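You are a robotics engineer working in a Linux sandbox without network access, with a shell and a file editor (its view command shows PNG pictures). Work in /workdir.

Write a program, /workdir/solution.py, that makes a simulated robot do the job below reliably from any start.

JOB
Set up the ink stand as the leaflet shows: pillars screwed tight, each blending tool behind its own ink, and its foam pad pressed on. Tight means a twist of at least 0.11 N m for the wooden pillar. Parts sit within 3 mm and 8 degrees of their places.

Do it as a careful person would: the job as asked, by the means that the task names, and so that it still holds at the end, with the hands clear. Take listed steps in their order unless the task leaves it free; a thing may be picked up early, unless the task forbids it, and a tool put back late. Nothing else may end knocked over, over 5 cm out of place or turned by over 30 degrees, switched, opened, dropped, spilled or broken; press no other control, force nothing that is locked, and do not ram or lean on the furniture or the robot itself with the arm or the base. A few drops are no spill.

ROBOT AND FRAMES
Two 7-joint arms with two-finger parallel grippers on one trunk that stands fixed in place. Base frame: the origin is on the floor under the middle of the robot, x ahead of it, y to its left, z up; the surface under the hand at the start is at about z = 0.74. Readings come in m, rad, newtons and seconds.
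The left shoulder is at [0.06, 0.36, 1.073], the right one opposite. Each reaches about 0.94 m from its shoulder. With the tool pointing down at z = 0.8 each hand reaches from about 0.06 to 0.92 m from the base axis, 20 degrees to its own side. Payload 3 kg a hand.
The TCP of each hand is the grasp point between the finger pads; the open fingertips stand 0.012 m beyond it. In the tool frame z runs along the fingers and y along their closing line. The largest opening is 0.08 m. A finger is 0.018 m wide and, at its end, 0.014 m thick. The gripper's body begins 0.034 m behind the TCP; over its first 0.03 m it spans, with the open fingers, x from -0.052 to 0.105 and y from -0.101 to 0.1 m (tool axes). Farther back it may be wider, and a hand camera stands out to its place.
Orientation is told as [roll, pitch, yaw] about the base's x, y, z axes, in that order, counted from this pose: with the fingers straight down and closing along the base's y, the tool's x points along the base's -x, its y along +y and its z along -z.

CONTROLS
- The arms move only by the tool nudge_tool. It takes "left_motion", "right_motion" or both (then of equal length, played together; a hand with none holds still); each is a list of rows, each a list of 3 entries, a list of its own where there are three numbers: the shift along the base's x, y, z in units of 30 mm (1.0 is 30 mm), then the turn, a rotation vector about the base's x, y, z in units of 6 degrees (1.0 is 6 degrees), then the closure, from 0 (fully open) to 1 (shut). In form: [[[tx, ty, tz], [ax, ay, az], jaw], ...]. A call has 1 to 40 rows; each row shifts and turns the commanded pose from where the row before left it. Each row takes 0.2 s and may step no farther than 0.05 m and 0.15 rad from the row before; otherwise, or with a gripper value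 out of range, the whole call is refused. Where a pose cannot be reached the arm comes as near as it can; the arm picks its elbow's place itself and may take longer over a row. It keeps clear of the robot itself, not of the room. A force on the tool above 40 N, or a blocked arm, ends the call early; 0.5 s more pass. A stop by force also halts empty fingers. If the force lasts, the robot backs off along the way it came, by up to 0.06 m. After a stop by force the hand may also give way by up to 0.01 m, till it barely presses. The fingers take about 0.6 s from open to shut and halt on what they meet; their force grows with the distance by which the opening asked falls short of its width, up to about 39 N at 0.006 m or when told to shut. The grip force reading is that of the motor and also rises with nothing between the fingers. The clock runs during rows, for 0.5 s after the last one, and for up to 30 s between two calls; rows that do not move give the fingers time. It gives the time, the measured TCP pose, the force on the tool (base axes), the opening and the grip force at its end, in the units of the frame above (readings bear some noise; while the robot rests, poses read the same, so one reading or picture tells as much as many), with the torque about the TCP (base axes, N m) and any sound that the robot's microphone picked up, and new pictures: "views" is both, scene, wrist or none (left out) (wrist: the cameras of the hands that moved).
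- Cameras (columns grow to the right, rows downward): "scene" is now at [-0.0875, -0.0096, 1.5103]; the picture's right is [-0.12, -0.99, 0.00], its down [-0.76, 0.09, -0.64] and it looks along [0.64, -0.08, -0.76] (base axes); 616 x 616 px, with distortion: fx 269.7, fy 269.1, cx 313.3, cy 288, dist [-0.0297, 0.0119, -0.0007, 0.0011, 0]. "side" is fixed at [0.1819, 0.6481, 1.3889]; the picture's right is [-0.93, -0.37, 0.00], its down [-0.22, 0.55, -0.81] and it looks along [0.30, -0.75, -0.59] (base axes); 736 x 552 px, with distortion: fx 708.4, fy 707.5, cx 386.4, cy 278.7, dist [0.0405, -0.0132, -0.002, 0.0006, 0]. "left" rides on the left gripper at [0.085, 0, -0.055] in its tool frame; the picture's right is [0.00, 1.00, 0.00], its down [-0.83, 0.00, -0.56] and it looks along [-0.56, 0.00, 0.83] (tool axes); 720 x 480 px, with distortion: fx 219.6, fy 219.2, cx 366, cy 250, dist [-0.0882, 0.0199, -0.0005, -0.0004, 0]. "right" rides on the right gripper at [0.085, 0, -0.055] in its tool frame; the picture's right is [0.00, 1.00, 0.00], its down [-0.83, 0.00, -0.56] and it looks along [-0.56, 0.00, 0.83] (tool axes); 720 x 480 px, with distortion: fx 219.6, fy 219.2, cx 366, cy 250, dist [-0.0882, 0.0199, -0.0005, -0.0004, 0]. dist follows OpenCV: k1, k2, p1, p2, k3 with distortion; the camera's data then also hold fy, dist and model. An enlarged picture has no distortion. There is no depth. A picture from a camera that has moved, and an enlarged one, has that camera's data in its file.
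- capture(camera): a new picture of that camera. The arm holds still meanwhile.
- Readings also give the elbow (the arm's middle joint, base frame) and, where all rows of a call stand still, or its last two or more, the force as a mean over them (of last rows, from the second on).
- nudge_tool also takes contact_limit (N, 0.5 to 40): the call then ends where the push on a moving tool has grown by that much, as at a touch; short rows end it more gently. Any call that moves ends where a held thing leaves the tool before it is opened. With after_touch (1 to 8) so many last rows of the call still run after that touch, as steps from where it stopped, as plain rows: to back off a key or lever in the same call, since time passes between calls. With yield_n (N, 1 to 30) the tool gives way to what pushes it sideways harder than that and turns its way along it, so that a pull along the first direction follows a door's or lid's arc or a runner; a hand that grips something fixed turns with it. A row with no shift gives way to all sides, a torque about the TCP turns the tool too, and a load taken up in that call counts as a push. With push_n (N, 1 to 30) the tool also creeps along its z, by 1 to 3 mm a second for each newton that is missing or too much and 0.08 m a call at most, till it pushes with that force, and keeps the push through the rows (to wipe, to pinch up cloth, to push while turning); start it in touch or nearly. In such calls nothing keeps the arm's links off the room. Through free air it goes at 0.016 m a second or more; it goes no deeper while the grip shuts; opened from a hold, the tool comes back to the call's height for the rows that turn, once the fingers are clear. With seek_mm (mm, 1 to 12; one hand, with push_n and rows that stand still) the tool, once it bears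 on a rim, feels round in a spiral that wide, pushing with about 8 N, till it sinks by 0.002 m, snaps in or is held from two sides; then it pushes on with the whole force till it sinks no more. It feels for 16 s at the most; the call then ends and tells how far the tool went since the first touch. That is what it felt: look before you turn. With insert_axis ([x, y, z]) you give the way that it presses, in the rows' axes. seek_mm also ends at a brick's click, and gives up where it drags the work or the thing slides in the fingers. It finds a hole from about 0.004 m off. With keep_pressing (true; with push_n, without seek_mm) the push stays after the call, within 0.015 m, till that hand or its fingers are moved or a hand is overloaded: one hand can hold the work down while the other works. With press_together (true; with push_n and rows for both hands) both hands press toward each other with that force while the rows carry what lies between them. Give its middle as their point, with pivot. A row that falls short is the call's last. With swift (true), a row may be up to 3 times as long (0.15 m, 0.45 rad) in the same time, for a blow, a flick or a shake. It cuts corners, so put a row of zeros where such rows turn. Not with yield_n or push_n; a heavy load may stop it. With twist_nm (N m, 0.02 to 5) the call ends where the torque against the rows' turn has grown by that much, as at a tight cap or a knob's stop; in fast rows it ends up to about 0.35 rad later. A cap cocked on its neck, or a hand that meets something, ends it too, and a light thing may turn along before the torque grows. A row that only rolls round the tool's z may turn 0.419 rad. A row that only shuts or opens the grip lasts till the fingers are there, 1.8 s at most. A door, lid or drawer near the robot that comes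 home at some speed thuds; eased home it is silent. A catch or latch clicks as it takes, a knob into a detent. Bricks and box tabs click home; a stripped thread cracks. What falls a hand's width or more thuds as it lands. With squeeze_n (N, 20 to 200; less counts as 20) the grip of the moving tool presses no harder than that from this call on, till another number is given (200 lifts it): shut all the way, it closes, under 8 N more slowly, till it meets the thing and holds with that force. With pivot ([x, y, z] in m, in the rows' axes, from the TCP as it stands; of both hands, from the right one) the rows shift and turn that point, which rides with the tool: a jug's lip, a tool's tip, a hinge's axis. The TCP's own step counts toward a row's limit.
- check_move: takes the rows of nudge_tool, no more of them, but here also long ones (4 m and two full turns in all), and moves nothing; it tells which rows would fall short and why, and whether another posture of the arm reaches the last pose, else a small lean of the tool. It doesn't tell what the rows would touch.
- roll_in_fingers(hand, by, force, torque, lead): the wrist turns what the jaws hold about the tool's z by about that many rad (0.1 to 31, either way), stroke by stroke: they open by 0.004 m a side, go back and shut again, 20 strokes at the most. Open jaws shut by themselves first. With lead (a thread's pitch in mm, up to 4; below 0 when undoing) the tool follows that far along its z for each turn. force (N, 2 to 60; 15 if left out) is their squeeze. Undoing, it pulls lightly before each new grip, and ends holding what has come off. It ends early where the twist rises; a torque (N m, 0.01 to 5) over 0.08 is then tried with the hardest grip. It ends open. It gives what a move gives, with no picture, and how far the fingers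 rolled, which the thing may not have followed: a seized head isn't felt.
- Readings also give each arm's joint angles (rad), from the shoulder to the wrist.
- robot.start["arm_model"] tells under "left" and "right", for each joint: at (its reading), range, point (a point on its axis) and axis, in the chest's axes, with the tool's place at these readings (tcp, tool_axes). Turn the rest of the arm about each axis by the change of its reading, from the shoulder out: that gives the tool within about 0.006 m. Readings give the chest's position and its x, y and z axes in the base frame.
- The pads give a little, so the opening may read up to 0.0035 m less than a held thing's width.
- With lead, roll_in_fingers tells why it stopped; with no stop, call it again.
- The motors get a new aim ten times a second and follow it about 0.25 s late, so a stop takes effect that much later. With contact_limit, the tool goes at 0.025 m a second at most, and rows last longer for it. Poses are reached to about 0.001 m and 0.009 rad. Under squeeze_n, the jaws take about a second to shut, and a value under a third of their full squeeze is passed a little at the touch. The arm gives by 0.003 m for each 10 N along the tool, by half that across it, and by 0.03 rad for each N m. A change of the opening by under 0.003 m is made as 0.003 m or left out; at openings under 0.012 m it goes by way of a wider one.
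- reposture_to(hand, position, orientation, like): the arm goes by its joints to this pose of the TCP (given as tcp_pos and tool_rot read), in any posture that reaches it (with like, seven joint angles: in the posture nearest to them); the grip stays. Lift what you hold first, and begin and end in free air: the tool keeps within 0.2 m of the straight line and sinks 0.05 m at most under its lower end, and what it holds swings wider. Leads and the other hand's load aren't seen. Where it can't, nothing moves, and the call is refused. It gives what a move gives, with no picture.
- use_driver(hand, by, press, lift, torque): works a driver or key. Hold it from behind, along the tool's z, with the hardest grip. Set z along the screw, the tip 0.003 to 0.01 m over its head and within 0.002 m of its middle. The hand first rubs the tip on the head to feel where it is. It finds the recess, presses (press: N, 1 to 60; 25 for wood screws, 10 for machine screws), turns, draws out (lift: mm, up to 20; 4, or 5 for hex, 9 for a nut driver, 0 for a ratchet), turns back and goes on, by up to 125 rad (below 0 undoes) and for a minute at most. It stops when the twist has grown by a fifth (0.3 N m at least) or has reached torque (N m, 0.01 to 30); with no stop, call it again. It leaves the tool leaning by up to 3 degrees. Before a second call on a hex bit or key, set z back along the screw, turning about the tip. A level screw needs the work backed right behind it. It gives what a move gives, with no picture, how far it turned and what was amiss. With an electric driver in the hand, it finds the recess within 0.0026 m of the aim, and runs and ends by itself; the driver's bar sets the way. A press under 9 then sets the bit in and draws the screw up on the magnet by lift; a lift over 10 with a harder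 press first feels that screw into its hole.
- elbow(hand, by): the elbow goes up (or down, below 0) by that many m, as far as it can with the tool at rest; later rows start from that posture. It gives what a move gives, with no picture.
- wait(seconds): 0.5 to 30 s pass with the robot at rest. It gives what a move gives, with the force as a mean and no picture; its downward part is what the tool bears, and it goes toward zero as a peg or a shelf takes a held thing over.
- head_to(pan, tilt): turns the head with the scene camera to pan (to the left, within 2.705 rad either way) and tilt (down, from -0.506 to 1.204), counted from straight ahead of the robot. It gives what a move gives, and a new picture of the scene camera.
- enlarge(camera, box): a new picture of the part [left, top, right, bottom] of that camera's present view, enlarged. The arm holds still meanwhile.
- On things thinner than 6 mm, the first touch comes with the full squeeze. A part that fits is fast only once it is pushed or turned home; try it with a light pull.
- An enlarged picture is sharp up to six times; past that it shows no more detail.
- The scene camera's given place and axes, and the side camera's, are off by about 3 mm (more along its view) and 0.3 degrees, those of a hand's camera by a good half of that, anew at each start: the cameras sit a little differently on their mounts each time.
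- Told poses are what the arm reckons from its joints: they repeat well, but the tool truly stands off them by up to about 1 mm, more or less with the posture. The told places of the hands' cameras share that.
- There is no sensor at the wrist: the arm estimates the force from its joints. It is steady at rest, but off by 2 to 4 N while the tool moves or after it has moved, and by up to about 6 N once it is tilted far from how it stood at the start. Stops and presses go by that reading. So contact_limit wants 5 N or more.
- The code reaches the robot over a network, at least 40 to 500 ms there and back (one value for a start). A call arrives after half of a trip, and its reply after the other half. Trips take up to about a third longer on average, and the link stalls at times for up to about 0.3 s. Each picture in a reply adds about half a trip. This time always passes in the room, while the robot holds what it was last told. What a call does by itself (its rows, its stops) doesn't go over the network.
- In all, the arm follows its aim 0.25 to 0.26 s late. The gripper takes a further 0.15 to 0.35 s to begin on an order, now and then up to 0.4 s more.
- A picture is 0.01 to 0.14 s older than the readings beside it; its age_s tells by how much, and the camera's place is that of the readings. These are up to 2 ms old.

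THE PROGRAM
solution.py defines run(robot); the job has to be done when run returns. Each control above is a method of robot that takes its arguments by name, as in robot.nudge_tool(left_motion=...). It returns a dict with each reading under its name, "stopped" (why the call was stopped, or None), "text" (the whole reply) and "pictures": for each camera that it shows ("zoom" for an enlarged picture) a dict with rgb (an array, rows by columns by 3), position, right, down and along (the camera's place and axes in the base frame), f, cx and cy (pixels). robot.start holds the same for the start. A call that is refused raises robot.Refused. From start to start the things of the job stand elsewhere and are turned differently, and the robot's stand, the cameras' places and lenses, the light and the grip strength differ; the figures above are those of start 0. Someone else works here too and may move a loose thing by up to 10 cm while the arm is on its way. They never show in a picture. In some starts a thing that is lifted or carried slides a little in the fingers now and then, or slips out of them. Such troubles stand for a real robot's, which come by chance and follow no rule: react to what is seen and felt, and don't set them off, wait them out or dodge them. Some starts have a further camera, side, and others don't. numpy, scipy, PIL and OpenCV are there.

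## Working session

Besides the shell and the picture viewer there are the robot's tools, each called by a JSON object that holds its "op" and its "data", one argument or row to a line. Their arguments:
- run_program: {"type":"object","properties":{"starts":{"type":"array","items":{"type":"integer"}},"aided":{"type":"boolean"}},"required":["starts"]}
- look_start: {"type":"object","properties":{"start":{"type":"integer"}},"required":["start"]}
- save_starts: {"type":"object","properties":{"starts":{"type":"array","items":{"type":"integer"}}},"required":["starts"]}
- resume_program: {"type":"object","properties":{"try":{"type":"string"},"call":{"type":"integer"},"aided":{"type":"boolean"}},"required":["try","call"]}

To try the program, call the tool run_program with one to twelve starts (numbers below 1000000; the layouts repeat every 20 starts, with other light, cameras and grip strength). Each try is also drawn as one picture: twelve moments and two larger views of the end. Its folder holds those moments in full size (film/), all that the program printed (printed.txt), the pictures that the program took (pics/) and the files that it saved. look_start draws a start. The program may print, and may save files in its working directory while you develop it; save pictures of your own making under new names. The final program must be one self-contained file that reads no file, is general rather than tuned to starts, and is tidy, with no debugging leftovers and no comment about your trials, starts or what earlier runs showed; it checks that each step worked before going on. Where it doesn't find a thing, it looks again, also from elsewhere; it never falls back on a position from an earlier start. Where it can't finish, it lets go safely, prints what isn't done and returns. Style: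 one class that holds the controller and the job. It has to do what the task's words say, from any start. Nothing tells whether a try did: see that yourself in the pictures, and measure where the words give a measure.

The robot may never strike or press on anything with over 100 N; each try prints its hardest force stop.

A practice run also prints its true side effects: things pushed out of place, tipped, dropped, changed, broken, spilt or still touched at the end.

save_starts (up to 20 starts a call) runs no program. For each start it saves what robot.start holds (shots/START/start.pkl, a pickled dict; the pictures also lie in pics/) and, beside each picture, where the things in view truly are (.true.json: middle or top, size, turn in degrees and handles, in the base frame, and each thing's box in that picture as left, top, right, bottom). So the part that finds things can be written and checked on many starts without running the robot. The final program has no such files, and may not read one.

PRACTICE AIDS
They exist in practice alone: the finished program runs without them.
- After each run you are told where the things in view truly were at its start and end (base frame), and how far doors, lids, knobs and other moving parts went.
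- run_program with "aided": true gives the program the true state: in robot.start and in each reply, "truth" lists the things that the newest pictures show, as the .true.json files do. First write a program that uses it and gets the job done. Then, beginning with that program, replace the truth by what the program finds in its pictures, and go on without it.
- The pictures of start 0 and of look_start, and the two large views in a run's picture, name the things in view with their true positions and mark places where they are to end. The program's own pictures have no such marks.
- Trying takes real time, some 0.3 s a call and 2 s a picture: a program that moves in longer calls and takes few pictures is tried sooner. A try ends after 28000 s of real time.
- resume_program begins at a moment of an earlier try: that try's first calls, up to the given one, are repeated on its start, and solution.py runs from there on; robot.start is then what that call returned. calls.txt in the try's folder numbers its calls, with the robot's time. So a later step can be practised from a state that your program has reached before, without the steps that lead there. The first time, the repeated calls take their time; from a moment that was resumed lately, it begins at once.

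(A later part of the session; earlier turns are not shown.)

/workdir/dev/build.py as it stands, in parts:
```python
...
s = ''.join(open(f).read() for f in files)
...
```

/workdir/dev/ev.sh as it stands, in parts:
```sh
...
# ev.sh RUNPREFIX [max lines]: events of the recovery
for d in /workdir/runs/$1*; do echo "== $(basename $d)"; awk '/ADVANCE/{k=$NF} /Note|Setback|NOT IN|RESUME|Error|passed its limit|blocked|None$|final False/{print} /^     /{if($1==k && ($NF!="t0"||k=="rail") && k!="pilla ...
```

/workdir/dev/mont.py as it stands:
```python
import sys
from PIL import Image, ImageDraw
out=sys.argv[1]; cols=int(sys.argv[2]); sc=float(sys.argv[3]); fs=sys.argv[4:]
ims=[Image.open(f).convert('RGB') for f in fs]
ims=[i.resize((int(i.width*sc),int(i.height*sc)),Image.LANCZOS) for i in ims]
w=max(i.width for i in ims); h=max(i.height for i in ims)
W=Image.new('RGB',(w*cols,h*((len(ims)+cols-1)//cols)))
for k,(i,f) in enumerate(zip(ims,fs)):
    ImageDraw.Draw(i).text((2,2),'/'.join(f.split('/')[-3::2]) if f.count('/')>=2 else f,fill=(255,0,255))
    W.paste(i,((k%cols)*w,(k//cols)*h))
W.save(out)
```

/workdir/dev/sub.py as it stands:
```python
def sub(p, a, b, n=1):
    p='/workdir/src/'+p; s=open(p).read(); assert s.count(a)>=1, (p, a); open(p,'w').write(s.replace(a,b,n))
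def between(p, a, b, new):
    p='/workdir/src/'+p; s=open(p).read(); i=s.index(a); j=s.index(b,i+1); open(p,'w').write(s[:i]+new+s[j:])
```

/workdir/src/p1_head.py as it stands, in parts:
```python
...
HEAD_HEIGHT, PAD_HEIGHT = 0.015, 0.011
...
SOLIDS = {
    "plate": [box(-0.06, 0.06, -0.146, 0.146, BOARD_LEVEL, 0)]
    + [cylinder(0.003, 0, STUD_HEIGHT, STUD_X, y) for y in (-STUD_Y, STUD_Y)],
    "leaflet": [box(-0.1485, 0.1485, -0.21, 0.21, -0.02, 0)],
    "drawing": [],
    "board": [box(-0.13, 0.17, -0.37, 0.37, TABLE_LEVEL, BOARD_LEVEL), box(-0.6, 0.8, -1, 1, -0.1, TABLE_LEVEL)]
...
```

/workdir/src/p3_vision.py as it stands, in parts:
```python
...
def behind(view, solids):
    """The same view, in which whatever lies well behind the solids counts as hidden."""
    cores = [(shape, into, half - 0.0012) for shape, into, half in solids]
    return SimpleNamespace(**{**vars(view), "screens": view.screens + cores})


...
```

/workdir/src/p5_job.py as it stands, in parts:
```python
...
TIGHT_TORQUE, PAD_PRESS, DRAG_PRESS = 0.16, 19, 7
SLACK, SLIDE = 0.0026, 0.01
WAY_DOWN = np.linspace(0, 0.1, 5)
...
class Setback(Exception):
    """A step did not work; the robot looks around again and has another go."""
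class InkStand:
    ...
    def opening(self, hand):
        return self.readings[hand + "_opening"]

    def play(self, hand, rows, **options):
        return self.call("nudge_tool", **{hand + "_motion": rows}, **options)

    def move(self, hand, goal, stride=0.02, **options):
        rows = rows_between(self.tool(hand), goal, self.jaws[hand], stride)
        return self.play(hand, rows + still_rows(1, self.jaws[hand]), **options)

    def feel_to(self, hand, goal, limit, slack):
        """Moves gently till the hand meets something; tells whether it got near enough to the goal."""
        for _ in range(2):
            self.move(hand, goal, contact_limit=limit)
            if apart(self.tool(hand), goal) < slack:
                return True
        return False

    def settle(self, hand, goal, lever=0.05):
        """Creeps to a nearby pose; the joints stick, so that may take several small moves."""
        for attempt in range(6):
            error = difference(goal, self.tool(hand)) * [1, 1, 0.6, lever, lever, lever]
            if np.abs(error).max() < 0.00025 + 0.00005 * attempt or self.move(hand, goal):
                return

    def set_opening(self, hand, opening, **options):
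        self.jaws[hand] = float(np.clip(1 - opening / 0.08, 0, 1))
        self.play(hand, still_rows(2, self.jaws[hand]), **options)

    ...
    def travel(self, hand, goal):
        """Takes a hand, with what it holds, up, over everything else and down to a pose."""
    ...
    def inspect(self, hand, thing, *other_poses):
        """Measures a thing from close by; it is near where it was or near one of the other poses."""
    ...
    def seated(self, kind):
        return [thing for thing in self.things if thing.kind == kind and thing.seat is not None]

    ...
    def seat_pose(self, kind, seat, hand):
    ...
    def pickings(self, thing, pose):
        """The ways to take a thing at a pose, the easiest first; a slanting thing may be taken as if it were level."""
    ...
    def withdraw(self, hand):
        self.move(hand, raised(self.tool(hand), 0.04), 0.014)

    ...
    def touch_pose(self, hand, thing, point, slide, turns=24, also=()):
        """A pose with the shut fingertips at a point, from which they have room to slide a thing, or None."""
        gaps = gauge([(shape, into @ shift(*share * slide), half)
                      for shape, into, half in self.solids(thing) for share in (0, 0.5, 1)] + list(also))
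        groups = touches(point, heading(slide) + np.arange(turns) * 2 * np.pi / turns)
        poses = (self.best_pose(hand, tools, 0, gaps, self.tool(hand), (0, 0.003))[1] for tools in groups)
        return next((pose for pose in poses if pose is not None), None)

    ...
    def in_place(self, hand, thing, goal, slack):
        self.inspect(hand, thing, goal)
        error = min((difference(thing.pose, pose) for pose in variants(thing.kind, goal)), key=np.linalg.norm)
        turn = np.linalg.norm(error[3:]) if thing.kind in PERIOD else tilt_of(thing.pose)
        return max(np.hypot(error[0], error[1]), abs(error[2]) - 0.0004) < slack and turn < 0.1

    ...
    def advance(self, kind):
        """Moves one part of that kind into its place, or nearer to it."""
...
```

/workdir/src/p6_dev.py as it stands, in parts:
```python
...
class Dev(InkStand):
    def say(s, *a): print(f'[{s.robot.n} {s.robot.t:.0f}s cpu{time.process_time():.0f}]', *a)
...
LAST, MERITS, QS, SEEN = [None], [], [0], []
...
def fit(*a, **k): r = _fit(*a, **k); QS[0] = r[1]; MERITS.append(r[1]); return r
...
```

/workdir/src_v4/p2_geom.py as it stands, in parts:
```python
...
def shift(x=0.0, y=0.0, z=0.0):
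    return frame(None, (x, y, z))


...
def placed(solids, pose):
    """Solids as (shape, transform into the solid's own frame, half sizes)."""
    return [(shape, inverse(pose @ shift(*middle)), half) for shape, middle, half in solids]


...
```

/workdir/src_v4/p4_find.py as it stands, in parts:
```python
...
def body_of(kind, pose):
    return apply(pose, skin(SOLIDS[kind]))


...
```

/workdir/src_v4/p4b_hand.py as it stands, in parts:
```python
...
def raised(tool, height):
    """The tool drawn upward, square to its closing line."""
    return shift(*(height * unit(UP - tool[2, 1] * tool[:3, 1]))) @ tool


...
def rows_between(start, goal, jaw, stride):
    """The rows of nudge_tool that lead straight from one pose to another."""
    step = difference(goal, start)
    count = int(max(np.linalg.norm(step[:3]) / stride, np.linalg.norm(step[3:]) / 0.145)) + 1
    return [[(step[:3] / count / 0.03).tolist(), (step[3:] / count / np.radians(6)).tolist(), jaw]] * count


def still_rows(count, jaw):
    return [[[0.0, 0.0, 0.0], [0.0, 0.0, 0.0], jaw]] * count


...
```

```bash
cd /workdir; cat src/p4_find.py
```

```text
# ---------------------------------------------------------------- finding things

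def paint_samples(kind, paint, pose, views):
    """The colours that the views show where a thing has that paint."""
    lines = [edge_samples(line, UP, 0.003) for line in PAINTS[kind][paint]]
    local = np.concatenate([line[0] for line in lines])
    body, points, colours = placed(SOLIDS[kind], np.eye(4)), apply(pose, local), [np.zeros((0, 3))]
    for view in views:
        towards = unit(apply(inverse(pose), view.pose[:3, 3]) - local)
        facing = distance_to(body, local + 0.001 * towards) - distance_to(body, local) > 0.0003
        pixels = project(view, points)
        shown = facing & inside(view, pixels) & ~hidden(view.screens, points, view.pose[:3, 3], 0.001)
        shown &= ~hidden(placed(SOLIDS[kind], pose), points, view.pose[:3, 3], -0.0002)
        if shown.any():
            colours.append(sample(smoothed(view, 0.7), pixels[shown]))
    return np.concatenate(colours)


def shade(colours):
    """Hue in degrees, saturation and brightness of a set of colours."""
    typical = np.float32(np.median(colours, 0))
    hue, saturation, brightness = cv2.cvtColor(typical[None, None], cv2.COLOR_RGB2HSV)[0, 0]
    return (hue + 60) % 360 - 60, saturation, brightness


def outside(value, limits):
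    return max(limits[0] - value, value - limits[1], 0)


def paint_match(kind, pose, views, skip=None):
    """How well the colours at a pose suit that kind of thing, from 0 to 1, and the hue of its ink."""
    misfit, ink = 0.0, None
    in_shadow = any(apart(view.pose, pose) < 0.19 for view in views)
    for paint in PAINTS[kind]:
        colours = paint_samples(kind, paint, pose, views)
        if len(colours) >= 4 and paint != skip:
            (hue, saturation, brightness), (hues, saturations, (darkest, brightest)) = shade(colours), SHADES[paint]
            misfit += (outside(hue, hues) / 6) ** 2 + (outside(saturation, saturations) / 0.1) ** 2
            misfit += (outside(brightness, (0 if in_shadow else darkest, brightest)) / 25) ** 2
            ink = hue if paint == "ink" else ink
    return float(np.exp(-0.5 * misfit)), ink


def edge_maps(view, step):
    """For 16 directions, how clearly any edge and a bright-to-dark one show within half a step."""
    spread = max(1, round(0.5 * step * view.f / (view.pose[2, 3] - TABLE_Z)))
    if spread not in view.maps:
        image = smoothed(view, 1.0)
        dx, dy = (cv2.Sobel(image, -1, *order, scale=0.35) for order in ((1, 0), (0, 1)))
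        disc = cv2.getStructuringElement(cv2.MORPH_ELLIPSE, (2 * spread + 1,) * 2)
        full = np.hypot(contrast(dx, image, 0), contrast(dy, image, 0)) + 1e-6
        maps = np.zeros((2, 16) + full.shape, np.uint8)
        for k in range(8):
            change = np.float32(np.cos(k * np.pi / 8)) * dx + np.float32(np.sin(k * np.pi / 8)) * dy
            strength = contrast(change, image, 0)
            clear = np.uint8(255 * np.clip((strength - 0.02) / 0.08, 0, 1) * np.minimum(strength / full, 1) ** 8)
            falls = change.sum(-1) < 0
            for slot, part in (((0, k), clear), ((1, k), clear * falls), ((1, k + 8), clear * ~falls)):
                maps[slot] = cv2.GaussianBlur(cv2.dilate(part, disc), (0, 0), 0.5 * spread)
            maps[0, k + 8] = maps[0, k]
        view.maps[spread] = maps
    return view.maps[spread]


def scan(kind, rotation, spots, view, step):
    """How well the outline of a thing, turned that way, lies on edges at each of the nearby spots."""
    middle = spots.mean(0)
    shape = outline(kind, frame(rotation, middle), view, screened=False)
    some = np.linspace(0, len(shape.points) - 1, min(70, len(shape.points))).astype(int)
    normal = shape.normal[some] * np.where(shape.sign[some] < 0, -1, 1)[:, None]
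    direction = np.round(np.arctan2(normal[:, 1], normal[:, 0]) * 8 / np.pi).astype(int) % 16
    local = np.float32(apply(inverse(view.pose), shape.points[some]).T)[:, None] \
        + np.float32(((spots - middle) @ view.pose[:3, :3]).T)[:, :, None]
    pixels = local[:2] * np.float32(view.f) / np.maximum(local[2], 0.01) + np.float32(view.middle + 0.5)[:, None, None]
    column, row = (np.clip(p, 0, size - 1).astype(int) for p, size in zip(pixels, view.image.shape[1::-1]))
    within = (np.abs(column - pixels[0]) < 1) & (np.abs(row - pixels[1]) < 1)
    return (edge_maps(view, step)[np.abs(shape.sign[some]), direction, row, column] * within).mean(1) / 255


def busy(view, spots, step):
    """Which spots have edges of every direction around them, as any small thing has."""
    if "busy" not in view.maps:
        size = round(0.06 * view.f / (view.pose[2, 3] - TABLE_Z))
        groups = edge_maps(view, step)[0, :8].reshape((4, 2) + view.image.shape[:2]).max(1)
        view.maps["busy"] = np.sort([cv2.blur(group, (size, size)) for group in groups], 0)[1]
    return sample(view.maps["busy"], project(view, spots)) > 4


def tiles(origin, x_range, y_range, step, count=36):
    """A grid of points on a rectangle, cut into square tiles."""
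    xs, ys = (np.arange(low, high + step, step) for low, high in (x_range, y_range))
    return [apply(origin, np.stack(np.meshgrid(x, y, [0]), -1).reshape(-1, 3))
            for x in np.array_split(xs, -(-len(xs) // count)) for y in np.array_split(ys, -(-len(ys) // count))]


def likely_poses(kind, stances, grid, views, step):
    """Tries a thing at each spot of the grid in each stance; yields poses with their views, the best first."""
    peaks = []
    for tile in grid:
        middle = tile.mean(0)
        showing = [view for view in views if inside(view, project(view, tile[::7])).mean() > 0.3]
        for view in sorted(showing, key=lambda v: np.linalg.norm(v.pose[:3, 3] - middle))[:2]:
            spots = tile[busy(view, tile + 0.015 * UP, step)]
            for stance in stances if len(spots) else ():
                scores = scan(kind, stance[:3, :3], spots + stance[:3, 3], view, step)
                while scores.max() > 0.3:
                    spot = spots[scores.argmax()]
                    peaks.append((scores.max(), shift(*spot) @ stance, view))
                    scores[np.linalg.norm(spots - spot, axis=1) < 8 * step] = 0
    chosen = np.zeros((0, 3))
    for _, pose, view in sorted(peaks, key=lambda peak: -peak[0])[:1000]:
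        crowd = (np.linalg.norm(chosen - pose[:3, 3], axis=1) < 8 * step).sum()
        if crowd < 3 and paint_match(kind, pose, [view], "brass")[0] > 0.2:
            chosen = np.r_[chosen, pose[None, :3, 3]]
            yield pose, view


def find_flat(kind, rotations, grid, step, view, axes=np.eye(3)):
    """The pose of a flat shape whose middle lies somewhere on the grid, and how well it fits."""
    guesses = likely_poses(kind, list(map(frame, rotations)), grid, [view], step)
    fits = [fit(kind, pose, [view], [2 * step, 2 * step, 0.4 * step, 0.002, 0.002, 0.1], 1.2 * step, axes)
            for pose, _ in itertools.islice(guesses, 9)]
    return max(fits, key=lambda result: result[1], default=(None, 0.0))


def name_inks(hues, inks=tuple(INKS)):
    """Gives each of up to five hues an ink of its own; None where no ink is left that suits it."""
    def misfit(hue, ink):
        return 2.0 if hue is None else outside(hue, INKS[ink]) + 0.01 * abs(hue - np.mean(INKS[ink]))

    best = min(itertools.permutations(inks, len(hues)),
               key=lambda names: sum(min(m, 4) for m in map(misfit, hues, names)))
    return [ink if misfit(hue, ink) < 4 else None for hue, ink in zip(hues, best)]


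def read_order(leaflet, view):
    """The inks from left to right in the leaflet's drawing from above, or None."""
    rotations = [leaflet[:3, :3] @ spin(z=angle) for angle in (-0.06, 0, 0.06)]
    grid = tiles(leaflet, (-0.14, 0.14), (-0.19, 0.19), 0.002, 50)
    drawing, quality = find_flat("drawing", rotations, grid, 0.002, view, leaflet[:3, :3])
    if quality < 0.5:
        return None

    def colours(x, y):
        spots = [(x + dx, y + dy, 0) for dx in (-0.004, 0, 0.004) for dy in (-0.004, 0, 0.004)]
        return sample(view.image, project(view, apply(drawing, DRAWING_SCALE * np.array(spots))))

    grey = np.median(np.concatenate([colours(POCKET_X, y) for y in (-STUD_Y, STUD_Y)]), 0)
    pads, cubes = (name_inks([shade(colours(x, y) / grey)[0] for y in PLACES_Y]) for x in (STUD_X, POCKET_X))
    return pads if pads == cubes and None not in pads else None


def surface_under(solids, points):
    """The height of the topmost of the level solids at each point."""
    level = np.full(len(points), -np.inf)
    for solid in solids:
        pose = inverse(solid[1])
        if tilt_of(pose) < 0.1:
            over = distance_to([solid], np.c_[points[:, :2], np.full(len(points), pose[2, 3])]) < 0
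            level[over] = np.maximum(level[over], pose[2, 3] + solid[2][2])
    return level


def foot_depth(kind, rotation):
    return -(corners_of(SOLIDS[kind]) @ rotation[2]).min()


def body_of(kind, pose):
    return apply(pose, skin(SOLIDS[kind]))


def flattened(kind, pose):
    """The pose of a slanting thing if it lay level, as low as it now reaches."""
    level = levelled(pose, np.pi)
    return shift(z=body_of(kind, pose)[:, 2].min() - body_of(kind, level)[:, 2].min()) @ level


def unsunk(kind, pose, ground):
    """The pose, raised by as much as it seems to have sunk into the ground."""
    points = apply(pose, skin(SOLIDS[kind][:1]))
    depths = surface_under(ground, points) - points[:, 2]
    return shift(z=max(0, depths.max()) if depths.max() < (0.003 if kind == "cube" else 0.009) else 0) @ pose


def brassiness(pose, views):
    colours = paint_samples("pillar", "brass", pose, views)
    return np.mean((colours[:, 1] - colours[:, 2]) / (colours[:, 0] + 40)) if len(colours) >= 4 else 0.22


def judged(kind, guess, views, freedom, reach=0.004, axes=np.eye(3)):
    """A fitted thing with the hue of its ink and its merit: how well edges and colours agree."""
    pose, quality = fit(kind, guess, views, freedom, reach, axes)
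    match, hue = paint_match(kind, pose, views)
    return SimpleNamespace(kind=kind, pose=pose, quality=quality, merit=quality * match, hue=hue,
                           seat=None, checked=False)


def best_of(first, others, margin=0.05):
    """The first sighting, unless one of the others is clearly better."""
    best = max(others, key=lambda thing: thing.merit, default=first)
    return best if best.merit > first.merit + margin else first


def flat_pad(near, ground, views):
    """The best sighting of a pad that lies flat on the ground near a point."""
    level = surface_under(ground, near[None])[0] + PAD_HEIGHT / 2
    guesses = [shift(near[0] + x, near[1] + y, level) for x, y in itertools.product((-0.003, 0, 0.003), repeat=2)]
    return max((judged("pad", guess, views, [0.004, 0.004, 0.0003] + [0.002] * 3, 0.003) for guess in guesses),
               key=lambda thing: thing.merit)


def sighting(kind, guess, views):
    """Fits a loose thing in all six motions; where it fits poorly, also from other leans."""
    marks = apply(guess, [(0, y, 0) for y in (PLACES_Y if kind == "rail" else [0])])
    views = [view for view in views if inside(view, project(view, marks), 5).any()]
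    freedom = [0.006] * 3 + [0.05 if kind in ("pad", "tool") else 0.2] * 3
    best = judged(kind, guess, views, freedom)
    if kind == "pillar" and tilt_of(best.pose) > 0.8:
        reverse = best.pose @ frame(spin(x=np.pi))
        if brassiness(reverse, views) > brassiness(best.pose, views):
            guess, best = reverse, judged(kind, reverse, views, freedom)
    if kind == "rail":
        slid = [best.pose @ shift(y=y) for y in PLACES_Y if y]
        best = best_of(best, (judged(kind, pose, views, freedom) for pose in slid))
    if best.merit < 0.78 and best.quality > 0.3:
        leans = [np.array([0, 0, 0, 0.3 * np.cos(a), 0.3 * np.sin(a), 0]) for a in np.arange(5) * 0.4 * np.pi]
        best = best_of(best, (judged(kind, stepped(guess, lean), views, freedom) for lean in leans))
    return best


def triangulated(kind, pose, view, views):
    """The pose, slid along the view's line of sight to where the other views show the thing too."""
    ray = view.pose[:3, 3] - pose[:3, 3]
    rises = np.linspace(-0.024, 0.024, 25)
    spots = pose[:3, 3] + rises[:, None] * ray / ray[2]
    scores = sum(scan(kind, pose[:3, :3], spots, other, 0.003) for other in views)
    return frame(pose[:3, :3], spots[np.argmax(scores - 6 * np.abs(rises))])


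def sightings(kind, rests, region, ground, views, known, wanted):
    """Things of one kind that the views seem to show on the ground, beside the known ones."""
    step = 0.006 if kind == "rail" else 0.003
    turn = 2 * np.pi / {"rail": 72, "pillar": 35, "tool": 36}.get(kind, 24)
    grid = [np.c_[tile[:, :2], surface_under(ground, tile)] for tile in tiles(*region, step)]
    stances = []
    for tilt, period in rests:
        height = HEAD_HEIGHT / 2 if rests is USUAL_RESTS["tool"] else foot_depth(kind, spin(y=tilt))
        stances += [frame(spin(z=yaw) @ spin(y=tilt), height * UP) for yaw in np.arange(0, max(period, turn), turn)]
    seen, taken = [], [solid for thing in known for solid in placed(SOLIDS[thing.kind], thing.pose)]
    guesses = ((pose, view) for pose, view in likely_poses(kind, stances, grid, views, step)
               if distance_to(taken, pose[None, :3, 3])[0] > 0.002)
    for pose, view in itertools.islice(guesses, 40):
        pose, quality = fit(kind, pose, [view], [0.004, 0.004, 0.003, 0.03, 0.03, 0.15], 1.3 * step)
        thing = sighting(kind, triangulated(kind, pose, view, views), views) if quality > 0.3 else None
        if thing and distance_to(taken + ground, thing.pose[None, :3, 3])[0] > 0:
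            seen.append(thing)
            if thing.merit > 0.84 and overlap(thing, taken, views) < 0.3:
                taken += placed(SOLIDS[kind], thing.pose)
                wanted -= 1
                if not wanted:
                    break
    return seen


def overlap(thing, solids, views):
    """The least share of a thing's outline that lies before or behind the solids in any view."""
    shares = []
    for view in views:
        shape, eye = outline(thing.kind, thing.pose, view), view.pose[:3, 3]
        if len(shape.points) > 0.4 * shape.whole:
            shares.append(hidden(solids, 2 * shape.points - eye, eye, 0.0015).mean())
    return min(shares, default=1.0)


def distinct(seen, seated, views):
    """The best sightings of the missing things, less those that only borrow the edges of another thing."""
    chosen = []
    for thing in sorted(seen, key=lambda thing: 0.15 * (thing.kind == "pad") - thing.merit):
        missing = COUNT[thing.kind] - sum(other.kind == thing.kind for other in seated + chosen)
        rivals = chosen + [other for other in seated if other.kind != HOST[thing.kind]
                           and None not in (other.hue, thing.hue) and abs(other.hue - thing.hue) < 20]
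        solids = [solid for other in rivals for solid in placed(SOLIDS[other.kind][:1], other.pose)]
        if missing and thing.merit > 0.55 and overlap(thing, solids, views) < 0.3:
            chosen.append(thing)
    return chosen
```

```bash
cd /workdir; ls runs/040_start89/pics | awk -F_ '$1>=500 && $1<=515' | tr '\n' ' '; python dev/mont.py /tmp/m.png 2 0.7 runs/040_start89/pics/421_zoom.png runs/040_start89/pics/511_zoom.png 2>&1 | tail -1; cat src/p2_geom.py | sed -n 1,120p | grep -n "def \|\"\"\"" 
```

```text
501_zoom.json 501_zoom.png 511_zoom.json 511_zoom.png 5:def frame(rotation=None, position=(0, 0, 0)):
13:def spin(x=0.0, y=0.0, z=0.0):
14:    """The rotation matrix of a rotation vector."""
18:def shift(x=0.0, y=0.0, z=0.0):
22:def apply(pose, points):
26:def unit(vector):
30:def wrap(angle):
34:def heading(vector):
38:def swing(start, end):
39:    """The rotation vector of the shortest turn from one direction to another."""
44:def tilt_of(pose):
48:def levelled(pose, limit=0.07):
49:    """The pose without its tilt, where that is small enough to be ignored."""
53:def difference(pose, other):
54:    """The shift and the rotation vector that lead from other to pose."""
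59:def stepped(pose, step):
63:def apart(pose, other):
67:def placed(solids, pose):
68:    """Solids as (shape, transform into the solid's own frame, half sizes)."""
72:def corners_of(solids):
77:def skin(solids):
78:    """Points all over the surfaces of the solids, closer together on the small ones."""
91:def distance_to(solids, points):
92:    """How far each point is from the nearest of the placed solids; below zero inside one."""
105:def hidden(solids, points, eye, margin):
106:    """Which points have one of the placed solids, grown by margin, between them and the eye."""
```

View /tmp/m.png

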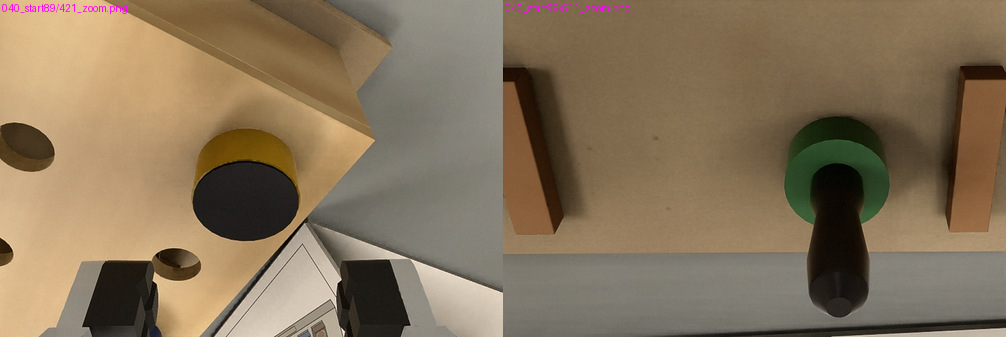

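```bash
cd /workdir; awk '/ADVANCE pad/{f=1} f' runs/040_start75/trace.txt | grep -v "^     pad\|plan pad" | sed 's/; the commanded.*//; s/ cpu[0-9]*//; s/, / /g' | cut -c1-190
```

```text
[602 1205s] ADVANCE pad
[606 1213s] inspect pad 0.95 116 [405.4 350.0 755.0] tilt 0.0 yaw -0.0 | green err [0.4 -0.0 -0.0] t0
[616 1228s] held pad [0.86 0.88] open 0.0212 change [0.2 0.0 -0.1] [0.0 -0.3 -0.0] | green err [-0.5 -0.1 -0.5] t0
[616 1228s] seat shift [-0.2 -0.4 0.0 -0.0 0.0 -0.0] q 0.97
[622 1235s] settled 5 [-0.4 0.1 0.4 1.7 4.0 -3.6]
[622 1235s] release at [453.8 19.5 864.0] tilt 0.2 yaw -0.2 [0.9 0.4 -0.1] [0.663 0.246 0.049 2.325 -0.024 0.576 -0.056]
[625 1238s] inspect pad 0.96 122 [454.4 19.4 862.1] tilt 0.0 yaw 0.0 | green err [0.4 -0.6 -0.9] t0
[625 1238s] IN PLACE pad [0.2 -0.0 -0.3] 0.0
  [628] nudge_tool stopped: stopped in row 1 (left hand): the force on the tool changed by as much as was asked
  [629] pushed [0.4554 0.0187 0.8801] [-1.7 4.9 18.2] [-2.65 4.73 17.28]
  [630] pushed [0.455 0.0193 0.8804] [1.3 0.5 6.5] [1.23 0.07 7.0]
[633 1250s] inspect pad 0.96 122 [454.4 20.0 862.0] tilt 0.0 yaw -0.0 | green err [-0.6 -0.0 -1.0] t0
[633 1250s] IN PLACE pad [-0.2 0.2 -0.4] 0.0
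[633 1250s] ADVANCE pad
[646 1273s] inspect pad 0.96 2 [334.4 259.7 755.0] tilt 0.0 yaw -0.0 | red err [-0.6 -0.3 -0.0] t0
[654 1288s] held pad [0.86 0.86] open 0.0211 change [-0.0 0.1 -0.6] [-0.0 0.1 -0.1] | red err [-1.8 -0.8 0.1] t1
[654 1288s] seat shift [-0.3 -1.1 -0.0 0.0 -0.0 0.0] q 0.98
[661 1296s] settled 6 [0.6 -0.3 0.3 -1.2 3.5 -0.7]
[661 1296s] release at [454.5 -25.5 863.9] tilt 0.2 yaw 15.0 [-0.1 -1.0 -3.3] [0.733 0.239 -0.03 2.342 0.019 0.562 -0.094]
[664 1299s] inspect pad 0.96 0 [454.6 -24.7 862.1] tilt 0.0 yaw 0.0 | red err [-0.4 0.3 -0.9] t0
[664 1299s] IN PLACE pad [0.6 0.6 -0.3] 0.0
  [667] nudge_tool stopped: stopped in row 2 (right hand): the force on the tool changed by as much as was asked
  [668] pushed [0.4555 -0.0242 0.8792] [-4.6 -4.7 18.8] [-4.79 -5.03 17.54]
  [669] pushed [0.4548 -0.0241 0.8795] [-0.3 -0.9 7.5] [-0.51 -1.41 7.36]
[672 1311s] inspect pad 0.97 1 [454.9 -24.1 862.1] tilt 0.0 yaw -0.0 | red err [-1.1 -0.1 -0.9] t0
[672 1311s] IN PLACE pad [0.4 -0.2 -0.3] 0.0
[672 1311s] ADVANCE pad
[676 1319s] inspect pad 0.97 221 [343.0 312.6 754.9] tilt 0.0 yaw -0.0 | blue err [-1.0 -0.4 -0.1] t0
[685 1333s] held pad [0.84 0.86] open 0.0211 change [0.1 0.0 0.4] [-0.0 -0.2 -0.0] | blue err [-0.6 -0.2 -0.7] t0
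[685 1333s] seat shift [-0.1 -0.7 -0.0 -0.0 -0.0 0.0] q 0.98
[691 1339s] settled 5 [0.2 0.4 -0.4 -0.0 -5.0 5.8]
[691 1339s] release at [454.3 63.4 863.1] tilt 0.3 yaw 0.3 [-0.2 0.0 -2.8] [0.815 0.377 0.005 2.117 -0.005 0.649 0.038]
[694 1342s] inspect pad 0.97 220 [454.1 63.9 862.1] tilt 0.0 yaw -0.0 | blue err [-0.9 -0.1 -0.9] t0
[694 1342s] IN PLACE pad [0.0 0.9 -0.2] 0.0
  [697] nudge_tool stopped: stopped in row 2 (right hand): the force on the tool changed by as much as was asked
  [698] pushed [0.4546 0.0652 0.8793] [-3.4 -3.0 19.5] [-4.16 -3.49 17.27]
  [699] pushed [0.4544 0.0648 0.8795] [-0.5 1.7 6.8] [-0.42 1.89 7.05]
[702 1354s] inspect pad 0.96 220 [454.7 64.3 862.1] tilt 0.0 yaw 0.0 | blue err [-1.3 0.3 -0.9] t0
[702 1354s] IN PLACE pad [0.5 0.1 -0.3] 0.0
[702 1354s] ADVANCE pad
[711 1371s] inspect pad 0.95 25 [405.0 289.9 755.0] tilt 0.0 yaw 0.0 | brown err [0.0 -0.1 -0.0] t0
[720 1384s] held pad [0.8  0.82] open 0.0211 change [0.2 -0.0 -0.1] [-0.1 -0.3 -0.0] | brown err [0.6 -0.7 -0.8] t0
[720 1384s] seat shift [0.1 -0.3 -0.0 -0.0 0.0 -0.0] q 0.95
[723 1388s] settled 2 [0.3 -0.2 0.3 4.6 4.7 6.1]
[723 1388s] release at [454.8 107.3 863.9] tilt 0.4 yaw -44.6 [0.6 -0.1 0.2] [0.433 0.134 0.133 2.496 -0.04 0.525 -0.187]
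[726 1391s] inspect pad 0.95 25 [455.0 107.2 862.1] tilt 0.0 yaw -0.0 | brown err [-0.0 0.2 -0.9] t0
[726 1391s] IN PLACE pad [0.4 -0.3 -0.4] 0.0
  [729] nudge_tool stopped: stopped in row 2 (left hand): the force on the tool changed by as much as was asked
  [730] pushed [0.4559 0.1068 0.88] [-0.8 4.3 19.5] [-2.24 4.38 17.72]
  [731] pushed [0.4551 0.1074 0.8805] [2.0 -0.5 7.5] [2.44 -0.54 7.44]
[734 1403s] inspect pad 0.95 23 [454.4 107.2 862.1] tilt 0.0 yaw -0.0 | brown err [-0.6 0.2 -0.9] t0
[734 1403s] IN PLACE pad [-0.3 -0.4 -0.4] 0.0
[734 1403s] ADVANCE pad
[743 1423s] inspect pad 0.92 45 [423.7 210.3 754.9] tilt 0.0 yaw -0.0 | yellow err [-0.3 -0.7 -0.1] t0
[751 1436s] held pad [0.89 0.9 ] open 0.0211 change [0.1 0.1 -0.2] [0.0 -0.1 0.0] | yellow err [-0.6 -0.2 -0.5] t0
[751 1436s] seat shift [0.8 -0.3 -0.0 0.0 -0.0 0.0] q 0.92
[756 1442s] settled 4 [-0.0 -0.4 0.2 -2.4 -4.8 2.1]
[756 1442s] release at [455.1 -68.9 863.9] tilt 0.4 yaw -29.9 [-1.0 -0.9 -3.3] [0.744 0.187 -0.049 2.414 -0.621 0.607 -1.133]
[759 1445s] inspect pad 0.96 45 [454.9 -68.7 861.8] tilt 0.0 yaw 0.0 | yellow err [-1.1 0.3 -1.2] t0
[759 1445s] IN PLACE pad [-0.1 -0.2 -0.6] 0.0
  [764] nudge_tool stopped: stopped in row 1 (right hand): the force on the tool changed by as much as was asked
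  [765] pushed [0.4554 -0.0677 0.8792] [-4.1 -3.7 18.3] [-4.58 -4.16 17.04]
  [766] pushed [0.4545 -0.0681 0.8796] [1.7 -0.2 6.8] [1.62 -0.16 6.94]
[769 1460s] inspect pad 0.95 46 [455.1 -68.3 861.9] tilt 0.0 yaw 0.0 | yellow err [-0.9 -0.3 -1.1] t0
[769 1460s] IN PLACE pad [0.8 0.0 -0.6] 0.0
[769 1460s] REVIEW
[777 1470s] reviewed [(0.89 0.6) (0.9 0.6) (0.93 0.4) (0.93 0.4) (0.93 1.0) (0.96 0.8) (0.96 0.4) (0.96 0.4) (0.95 0.7) (0.96 0.7)]
[782 1478s] END []
[783 1478s] END true errors {'rail': [1.1] 'cube': [1.4 1.4 1.4 1.4 1.0] 'tool': [1.0 1.0 0.1 1.0 1.0] 'pad': [0.1 1.4 1.0 1.0 1.0]}
[789 1486s] inspect pad 0.96 121 [454.9 20.7 862.1] tilt 0.0 yaw -0.0 | green err [-0.1 -0.3 -0.9] t0
[794 1493s] settled 4 [0.1 0.4 -0.2 -1.4 1.4 3.4]
[804 1504s] inspect pad 0.95 1 [455.9 -24.0 862.0] tilt 0.0 yaw 0.0 | red err [-0.1 -0.0 -1.0] t0
[807 1508s] settled 2 [0.1 0.3 -0.0 -2.1 2.1 -5.6]
[817 1520s] inspect pad 0.94 221 [456.1 64.6 862.1] tilt 0.0 yaw -0.0 | blue err [0.1 -0.4 -0.9] t0
[822 1526s] settled 4 [-0.3 -0.3 -0.7 1.1 1.7 -3.6]
[832 1537s] inspect pad 0.96 24 [454.8 107.6 862.2] tilt 0.0 yaw -0.0 | brown err [-0.2 -0.4 -0.8] t0
[838 1544s] settled 5 [0.0 0.4 -0.6 1.0 1.7 1.4]
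[848 1557s] inspect pad 0.95 45 [455.6 -67.9 861.9] tilt 0.0 yaw -0.0 | yellow err [-0.4 0.1 -1.1] t0
[851 1562s] settled 2 [0.0 0.3 0.3 1.1 1.7 -5.6]
[862 1576s] END green turn [15 14] lift [5 5]; red turn [13 13] lift [5 5]; blue turn [15 14] lift [6 6]; brown turn [15  3] lift [5 0]; yellow turn [15 15] lift [4 4]
```

```bash
cd /workdir; cat dev/build.py; cat dev/x_drop.py; sed -n 728,738p runs/040_start75/calls.txt | cut -c1-200; cat src/p3_vision.py | sed -n 100,191p
```

```text
"""build.py [final] [stop=kind] [state=run:call] [set=CODE]"""
import sys, glob, pickle, base64, zlib
args = dict(a.split('=', 1) if '=' in a else (a, 1) for a in sys.argv[1:])
files = sorted(glob.glob('/workdir/src/p[1-5]*.py'))
s = ''.join(open(f).read() for f in files)
if 'final' not in args:
    s += open('/workdir/src/p6_dev.py').read() + f"STOP_AT = {args.get('stop')!r}\nSTATE = None\n"
    if 'state' in args:
        run, n = args['state'].split(':'); st = pickle.load(open(f'/workdir/runs/{run}/log.pkl', 'rb'))[1][int(n)]
        s += f"STATE_N = {n}\nSTATE = {base64.b64encode(zlib.compress(st))!r}\n"
    s += args.get('set', '').replace(';', '\n') + '\n'
    if 'extra' in args: s += open(args['extra']).read()
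compile(s, 'solution.py', 'exec'); open('/workdir/solution.py', 'w').write(s); print(files, len(s.splitlines()), 'lines')
_insert = Dev.insert
def insert(s, hand, seat):
    kind = s.held.kind
    if not hasattr(s, 'rng'): s.rng = np.random.default_rng(int(1e6 * abs(s.plates['right'][0, 3])) + SEED); s.todo = list(INJECT)
    if kind in s.todo and (s.rng.random() < .6 or len(s.free_seats(kind)) <= s.todo.count(kind)) and not getattr(s, 'just', None) == (kind, len(s.free_seats(kind))):
        s.todo.remove(kind); s.just = kind, len(s.free_seats(kind)); a = s.rng.uniform(*AR)
        _, place = s.placing(hand, s.held, inverse(s.held.in_hand), [s.seat_pose(kind, seat, hand)], True, s.tool(hand)); place = shift(z=ENTRY[kind] + SLIDE) @ place
        points = np.r_[hand_skin(40), apply(s.held.in_hand, skin(SOLIDS[kind]))]
        sw = next_sweep(s.arms[hand], s.readings[hand + '_joint angles'], np.array([s.tool(hand), place]), TABLE_Z, 9, points, gauge(s.solids(s.held)))
        q0 = follow(s.arms[hand], np.array([s.readings[hand + '_joint angles']]), sw.start[None])[0]
        s.travel(hand, forward(s.arms[hand], q0 * (1 - a) + a * sw.posture)[0][0])
        s.say('Note INJECT', kind, round(a, 2), mm(apply(inverse(s.plates[hand]), (s.tool(hand) @ s.held.in_hand)[:3, 3])))
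        s.set_opening(hand, WIDTH[kind] + .006); s.play(hand, still_rows(3, s.jaws[hand]))
        raise Setback('injected')
    return _insert(s, hand, seat)
Dev.insert = insert
728 1394.7 s nudge_tool
729 1396.0 s nudge_tool
730 1398.3 s nudge_tool
731 1400.1 s nudge_tool
732 1401.5 s nudge_tool
733 1403.1 s nudge_tool
734 1403.2 s enlarge
735 1406.2 s nudge_tool
736 1408.6 s reposture_to
737 1409.6 s nudge_tool
738 1410.8 s nudge_tool
    third = np.full(3, 1 / 3, np.float32)
    grey = change @ third
    strength = np.where(sign == 0, np.sqrt(np.abs(3 * (change ** 2 @ third) - 2 * grey ** 2)), -sign * grey)
    return np.maximum(strength, 0) / (level @ third + 40)


def find_edges(kind, pose, view, reach):
    """Looks across a thing's outline, up to reach to either side, for the edges in the picture."""
    found = outline(kind, pose, view)
    if len(found.points) < 6:
        return None
    local = apply(inverse(view.pose), found.points)
    found.scale = local[:, 2] / view.f
    step = np.maximum(reach / found.scale / 10, 0.3)
    blur = max(0.7, 0.8 * float(np.median(step)))
    across = np.arange(-12, 13)[None, :, None, None] * (step[:, None] * found.normal)[:, None, None]
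    along = np.arange(-2, 3)[None, None, :, None] * 1.5 * blur * (found.normal[:, ::-1] * [1, -1])[:, None, None]
    profile = sample(smoothed(view, blur), found.pixels[:, None, None] + across + along).mean(2)
    slope = (profile[:, 2:] - profile[:, :-2]) * (np.hypot(blur, 1.0) / step)[:, None, None]
    strength = contrast(slope, profile[:, 1:-1], found.sign[:, None])
    left, middle, right = strength[:, :-2], strength[:, 1:-1], strength[:, 2:]
    merit = np.where((middle >= left) & (middle > right), np.sqrt(np.minimum(middle, 0.25)), 0)
    best = (merit * np.exp(-0.5 * (np.arange(-10, 11) / 9) ** 2)).argmax(1)
    left, middle, right, merit = (a[np.arange(len(best)), best] for a in (left, middle, right, merit))
    fraction = np.clip(0.5 * (right - left) / np.maximum(2 * middle - left - right, 1e-9), -0.5, 0.5)
    found.offset = (best - 10 + fraction) * step * found.scale
    found.trust = np.where(merit > 0, np.clip((middle - 0.015) / 0.05, 0, 1), 0)
    lean = -(found.normal * local[:, :2]).sum(1) / local[:, 2]
    found.direction = np.c_[found.normal, lean] @ view.pose[:3, :3].T
    found.noise = np.hypot(0.5 * found.scale, 0.00012)
    return found


def robust_step(jacobian, found, reach, drift, freedom):
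    """The least-squares step that explains the edge offsets; outliers lose their weight."""
    offset, trust, noise = (np.concatenate([getattr(f, key) for f in found])
                            for key in ("offset", "trust", "noise"))
    stiffness = np.linalg.inv(freedom @ freedom.T)
    step = np.zeros(len(drift))
    for width in (0.6, 0.4, 0.25, 0.15):
        spread = np.maximum(width * reach, 1.5 * noise)
        weight = 0.2 * trust / (1 + ((offset - jacobian @ step) / spread) ** 2) ** 2 / spread ** 2
        step = np.linalg.solve((jacobian.T * weight) @ jacobian + stiffness,
                               jacobian.T @ (weight * offset) - stiffness @ drift)
    return step


def motion_jacobian(found, centre):
    return np.c_[found.direction, np.cross(found.points - centre, found.direction)]


def agreement(found):
    """The share of an outline that lies on edges; an outline that is mostly hidden counts less."""
    if not found:
        return 0.0
    hits = sum((f.trust * np.exp(-0.5 * (f.offset / (3 * f.noise)) ** 2)).sum() for f in found)
    return float(hits / sum(max(len(f.points), min(40, 0.5 * f.whole)) for f in found))


def fit(kind, guess, views, freedom, reach=0.003, axes=np.eye(3)):
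    """Fits a shape to the views. freedom is how far each of the six motions, along axes, may be off."""
    freedom = np.kron(np.eye(2), axes) @ np.diag(freedom)
    pose, found = guess, []
    for width in np.r_[reach, np.geomspace(reach, 0.0008, 4), 0.0008]:
        found = [f for f in (find_edges(kind, pose, view, width) for view in views) if f]
        if not found:
            break
        jacobian = np.concatenate([motion_jacobian(f, pose[:3, 3]) for f in found])
        pose = stepped(pose, robust_step(jacobian, found, width, difference(pose, guess), freedom))
    return pose, agreement(found)


def fit_mount(plate, views):
    """Fits the plate and the error of a hand camera's mount together, from several sides."""
    told = [view.pose for view in views]
    freedom = np.diag([0.01, 0.01, 0.0005, 0.002, 0.002, 0.02] + [0.002] * 3 + [0.004] * 3)
    total, correction, found = np.zeros(12), np.eye(4), []
    for width in (0.005, 0.004, 0.003, 0.002, 0.0012, 0.001, 0.001):
        pairs = [(view, find_edges("plate", plate, view, width)) for view in views]
        found = [f for _, f in pairs if f]
        if not found:
            break
        jacobian = np.concatenate([
            np.c_[motion_jacobian(f, plate[:3, 3]),
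                  -motion_jacobian(f, view.pose[:3, 3]) @ np.kron(np.eye(2), view.pose[:3, :3])]
            for view, f in pairs if f])
        step = robust_step(jacobian, found, width, total, freedom)
        total += step
        plate, correction = stepped(plate, step[:6]), correction @ stepped(np.eye(4), step[6:])
        for view, pose in zip(views, told):
            view.pose = pose @ correction
    return plate, correction, agreement(found)
```

```bash
cd /workdir; rm -rf src_v5; cp -r src src_v5; diff -q src src_v5; grep -n "def press_on" -A 12 src/p5_job.py; sed -n 1,99p src/p3_vision.py | grep -n "def behind" -A 8
```

```text
660:    def press_on(self, hand, pad, on_tool, middle):
661-        """Presses a pad onto its tool and slides the two to the middle of their play; tells whether they sit well."""
662-        goal = shift(*(pad.pose - on_tool)[:2, 3] / 2) @ middle
663-        for slack in (0.0012, 0.0016, SLACK):
664-            if not self.press(hand, pad, (goal - pad.pose)[:3, 3] * [1, 1, 0], PAD_PRESS):
665-                return False
666-            if self.in_place(hand, pad, goal, slack):
667-                return True
668-        return False
669-
670-    def fasten(self, hand, thing, seat, goal):
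671-        """Screws or presses home a thing that has been put into its place, and checks how it sits."""
672-        if thing.kind == "pillar":
18:def behind(view, solids):
19-    """The same view, in which whatever lies well behind the solids counts as hidden."""
20-    cores = [(shape, into, half - 0.0012) for shape, into, half in solids]
21-    return SimpleNamespace(**{**vars(view), "screens": view.screens + cores})
22-
23-
24-def project(view, points):
25-    local = apply(inverse(view.pose), points)
26-    return view.f * local[..., :2] / np.maximum(local[..., 2:], 1e-3) + view.middle
```

```bash
cd /workdir; PYTHONPATH=dev python - <<'E'
from sub import *
sub('p5_job.py','''    def press_on(self, hand, pad, on_tool, middle):
''','''    def holds_on(self, hand, pad):
        """Lifts a pad a little and sets it back; tells whether its tool came along."""
        way = next((way for way in self.pickings(pad, pad.pose) if way.hand == hand), None)
        if way is None:
            raise Setback("there is no room to try the pad with a pull")
        self.jaws[hand] = 1 - way.opening / 0.08
        self.travel(hand, raised(way.pick, 0.02))
        if not self.feel_to(hand, way.pick, 12, 0.003):
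            raise Setback("something is in the way of the fingers at the pad")
        self.settle(hand, way.pick, 0.02)
        self.set_opening(hand, 0, squeeze_n=20)
        self.move(hand, shift(z=TUG) @ way.pick)
        head, pinched = shift(z=-(PAD_HEIGHT + HEAD_HEIGHT) / 2) @ way.stance, self.opening(hand) < 0.026
        screens = placed(SOLIDS["rail"], self.seat_pose("rail", 0, hand))
        view = behind(self.look_at(hand, "pad", head, 0.02), screens + placed(SOLIDS["pad"], shift(z=TUG) @ way.stance))
        stayed, came = (fit("tool", shift(z=z) @ head, [view], [0.001] * 3 + [0.01] * 3, 0.002)[1] for z in (0, TUG))
        self.move(hand, shift(z=0.0005) @ way.pick)
        self.set_opening(hand, way.opening)
        self.withdraw(hand)
        return pinched and came > stayed

    def press_on(self, hand, pad, on_tool, middle):
''')
sub('p5_job.py','''            if self.in_place(hand, pad, goal, slack):
                return True
        return False
''','''            if self.in_place(hand, pad, goal, slack) and self.holds_on(hand, pad):
                return self.in_place(hand, pad, goal, SLACK)
        return False
''')
sub('p5_job.py','SLACK, SLIDE = 0.0026, 0.01','SLACK, SLIDE, TUG = 0.0026, 0.01, 0.007')
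E
cat > dev/x_att.py <<'E'
_holds = Dev.holds_on
def holds_on(s, hand, pad):
    MERITS.clear(); _look = s.look_at; got = {}
    def look_at(*a):
        v = _look(*a); s.robot.capture(camera=hand)
        c = min((t for n, t in s.robot.truth.items() if 'tool' in n), key=lambda t: abs(t['centre'][1] - pad.pose[1, 3])); got['z'] = c['centre'][2], s.opening(hand)
        return v
    s.look_at = look_at
    try: ok = _holds(s, hand, pad)
    finally: del s.look_at
    s.say('HOLDS' if ok else 'LOOSE', np.round(MERITS[-2:], 2), got); return ok
Dev.holds_on = holds_on
def soft_press(s, hand, pad, force, slide=None):
    top = np.r_[pad.pose[:2, 3], body_of('pad', pad.pose)[:, 2].max() + 0.001]
    pose = s.touch_pose(hand, pad, top, np.zeros(3))
    s.set_opening(hand, 0, squeeze_n=200); s.travel(hand, shift(z=0.008) @ pose); s.move(hand, shift(z=.002) @ pose)
    s.say('idle', s.readings[hand + '_contact_force'])
    s.play(hand, still_rows(10, 1.0), push_n=force)
    if slide is not None: s.play(hand, rows_between(np.eye(4), shift(*slide), 1.0, 0.002) + still_rows(3, 1.0), push_n=force)
    s.withdraw(hand); s.set_opening(hand, .042); s.inspect(hand, pad)
def ramp(s, hand, pad, *a):
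    for force in (3, 6, 9, 12, 15, 18, 21, 24, 27):
        soft_press(s, hand, pad, force)
        if s.holds_on(hand, pad): s.say('END attached at', force); return True
        s.inspect(hand, pad)
    s.say('END never attached'); return True
Dev.press_on = ramp
def exp(s):
    brown = [t for t in s.seated('pad') if t.seat == 0][0]
    if s.holds_on('left', brown): s.say('END brown was attached')
    else: s.inspect('left', brown); ramp(s, 'left', brown)
    for force, slide in ((7, (.004, 0, 0)), (7, (0, .006, 0)), (19, (-.004, 0, 0)), (27, (0, 0, 0))):
        s.inspect('left', brown); soft_press(s, 'left', brown, force, np.array(slide)); ok = s.holds_on('left', brown)
        s.say('END after drag', force, slide, ok)
        if not ok: break
    s.advance('pad')
Dev.run = exp
E
python dev/build.py state=040_start75:734 extra=dev/x_att.py
```

```text
['/workdir/src/p1_head.py', '/workdir/src/p2_geom.py', '/workdir/src/p3_vision.py', '/workdir/src/p4_find.py', '/workdir/src/p4b_hand.py', '/workdir/src/p5_job.py'] 1896 lines
```

{"op": "resume_program", "data": {
  "try": "040_start75",
  "call": 734,
  "aided": true
}}

```text
start 75: the program ran to its end; ended at 1619 s after 152 calls; force stops 0; side effects: none; picture: runs/041_start75/film.png
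truly, at the start (base frame, m): five hole rail middle [0.555, 0.02, 0.764], turned -90.0 degrees; brown ink cube middle [0.462, -0.348, 0.76], turned 34.0 degrees; brown blending tool middle [0.49, 0.275, 0.793], turned -90.0 degrees; brown foam pad middle [0.405, 0.29, 0.755], turned -90.0 degrees; blue ink cube middle [0.3, -0.328, 0.76], turned -169.0 degrees; blue blending tool middle [0.55, 0.25, 0.793], turned -90.0 degrees; blue foam pad middle [0.344, 0.313, 0.755], turned -9.0 degrees; green ink cube middle [0.498, -0.182, 0.76], turned -22.0 degrees; green blending tool middle [0.55, 0.3, 0.793], turned -90.0 degrees; green foam pad middle [0.405, 0.35, 0.755], turned -90.0 degrees; red ink cube middle [0.315, -0.102, 0.76], turned -131.0 degrees; red blending tool middle [0.49, 0.325, 0.793], turned -90.0 degrees; red foam pad middle [0.335, 0.26, 0.755], turned -90.0 degrees; yellow ink cube middle [0.41, -0.33, 0.76], turned 94.0 degrees; yellow blending tool middle [0.55, 0.35, 0.793], turned -90.0 degrees; yellow foam pad middle [0.424, 0.211, 0.755], turned 127.0 degrees
truly, at the end (base frame, m): five hole rail middle [0.456, 0.021, 0.838], turned -90.0 degrees; brown ink cube middle [0.394, 0.107, 0.771], turned -90.0 degrees; brown blending tool middle [0.457, 0.109, 0.824], turned -97.0 degrees; brown foam pad middle [0.458, 0.108, 0.863], turned -142.0 degrees; blue ink cube middle [0.394, 0.064, 0.771], turned -92.0 degrees; blue blending tool middle [0.456, 0.064, 0.824], turned -90.0 degrees; blue foam pad middle [0.455, 0.064, 0.863], turned -9.0 degrees; green ink cube middle [0.394, 0.02, 0.771], turned -90.0 degrees; green blending tool middle [0.456, 0.021, 0.824], turned -90.0 degrees; green foam pad middle [0.455, 0.021, 0.863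], turned -91.0 degrees; red ink cube middle [0.394, -0.025, 0.771], turned 90.0 degrees; red blending tool middle [0.457, -0.023, 0.824], turned -90.0 degrees; red foam pad middle [0.458, -0.022, 0.863], turned -75.0 degrees; yellow ink cube middle [0.393, -0.068, 0.771], turned -90.0 degrees; yellow blending tool middle [0.457, -0.068, 0.824], turned -91.0 degrees; yellow foam pad middle [0.455, -0.067, 0.863], turned 96.0 degrees
[885 1618s cpu19] END []
[886 1618s cpu19] END true errors {'rail': [2.2], 'cube': [1.9, 1.8, 1.8, 1.9, 1.0], 'tool': [3.1, 1.9, 2.3, 3.1, 2.8], 'pad': [3.8, 1.0, 1.6, 4.4, 1.6]}
```

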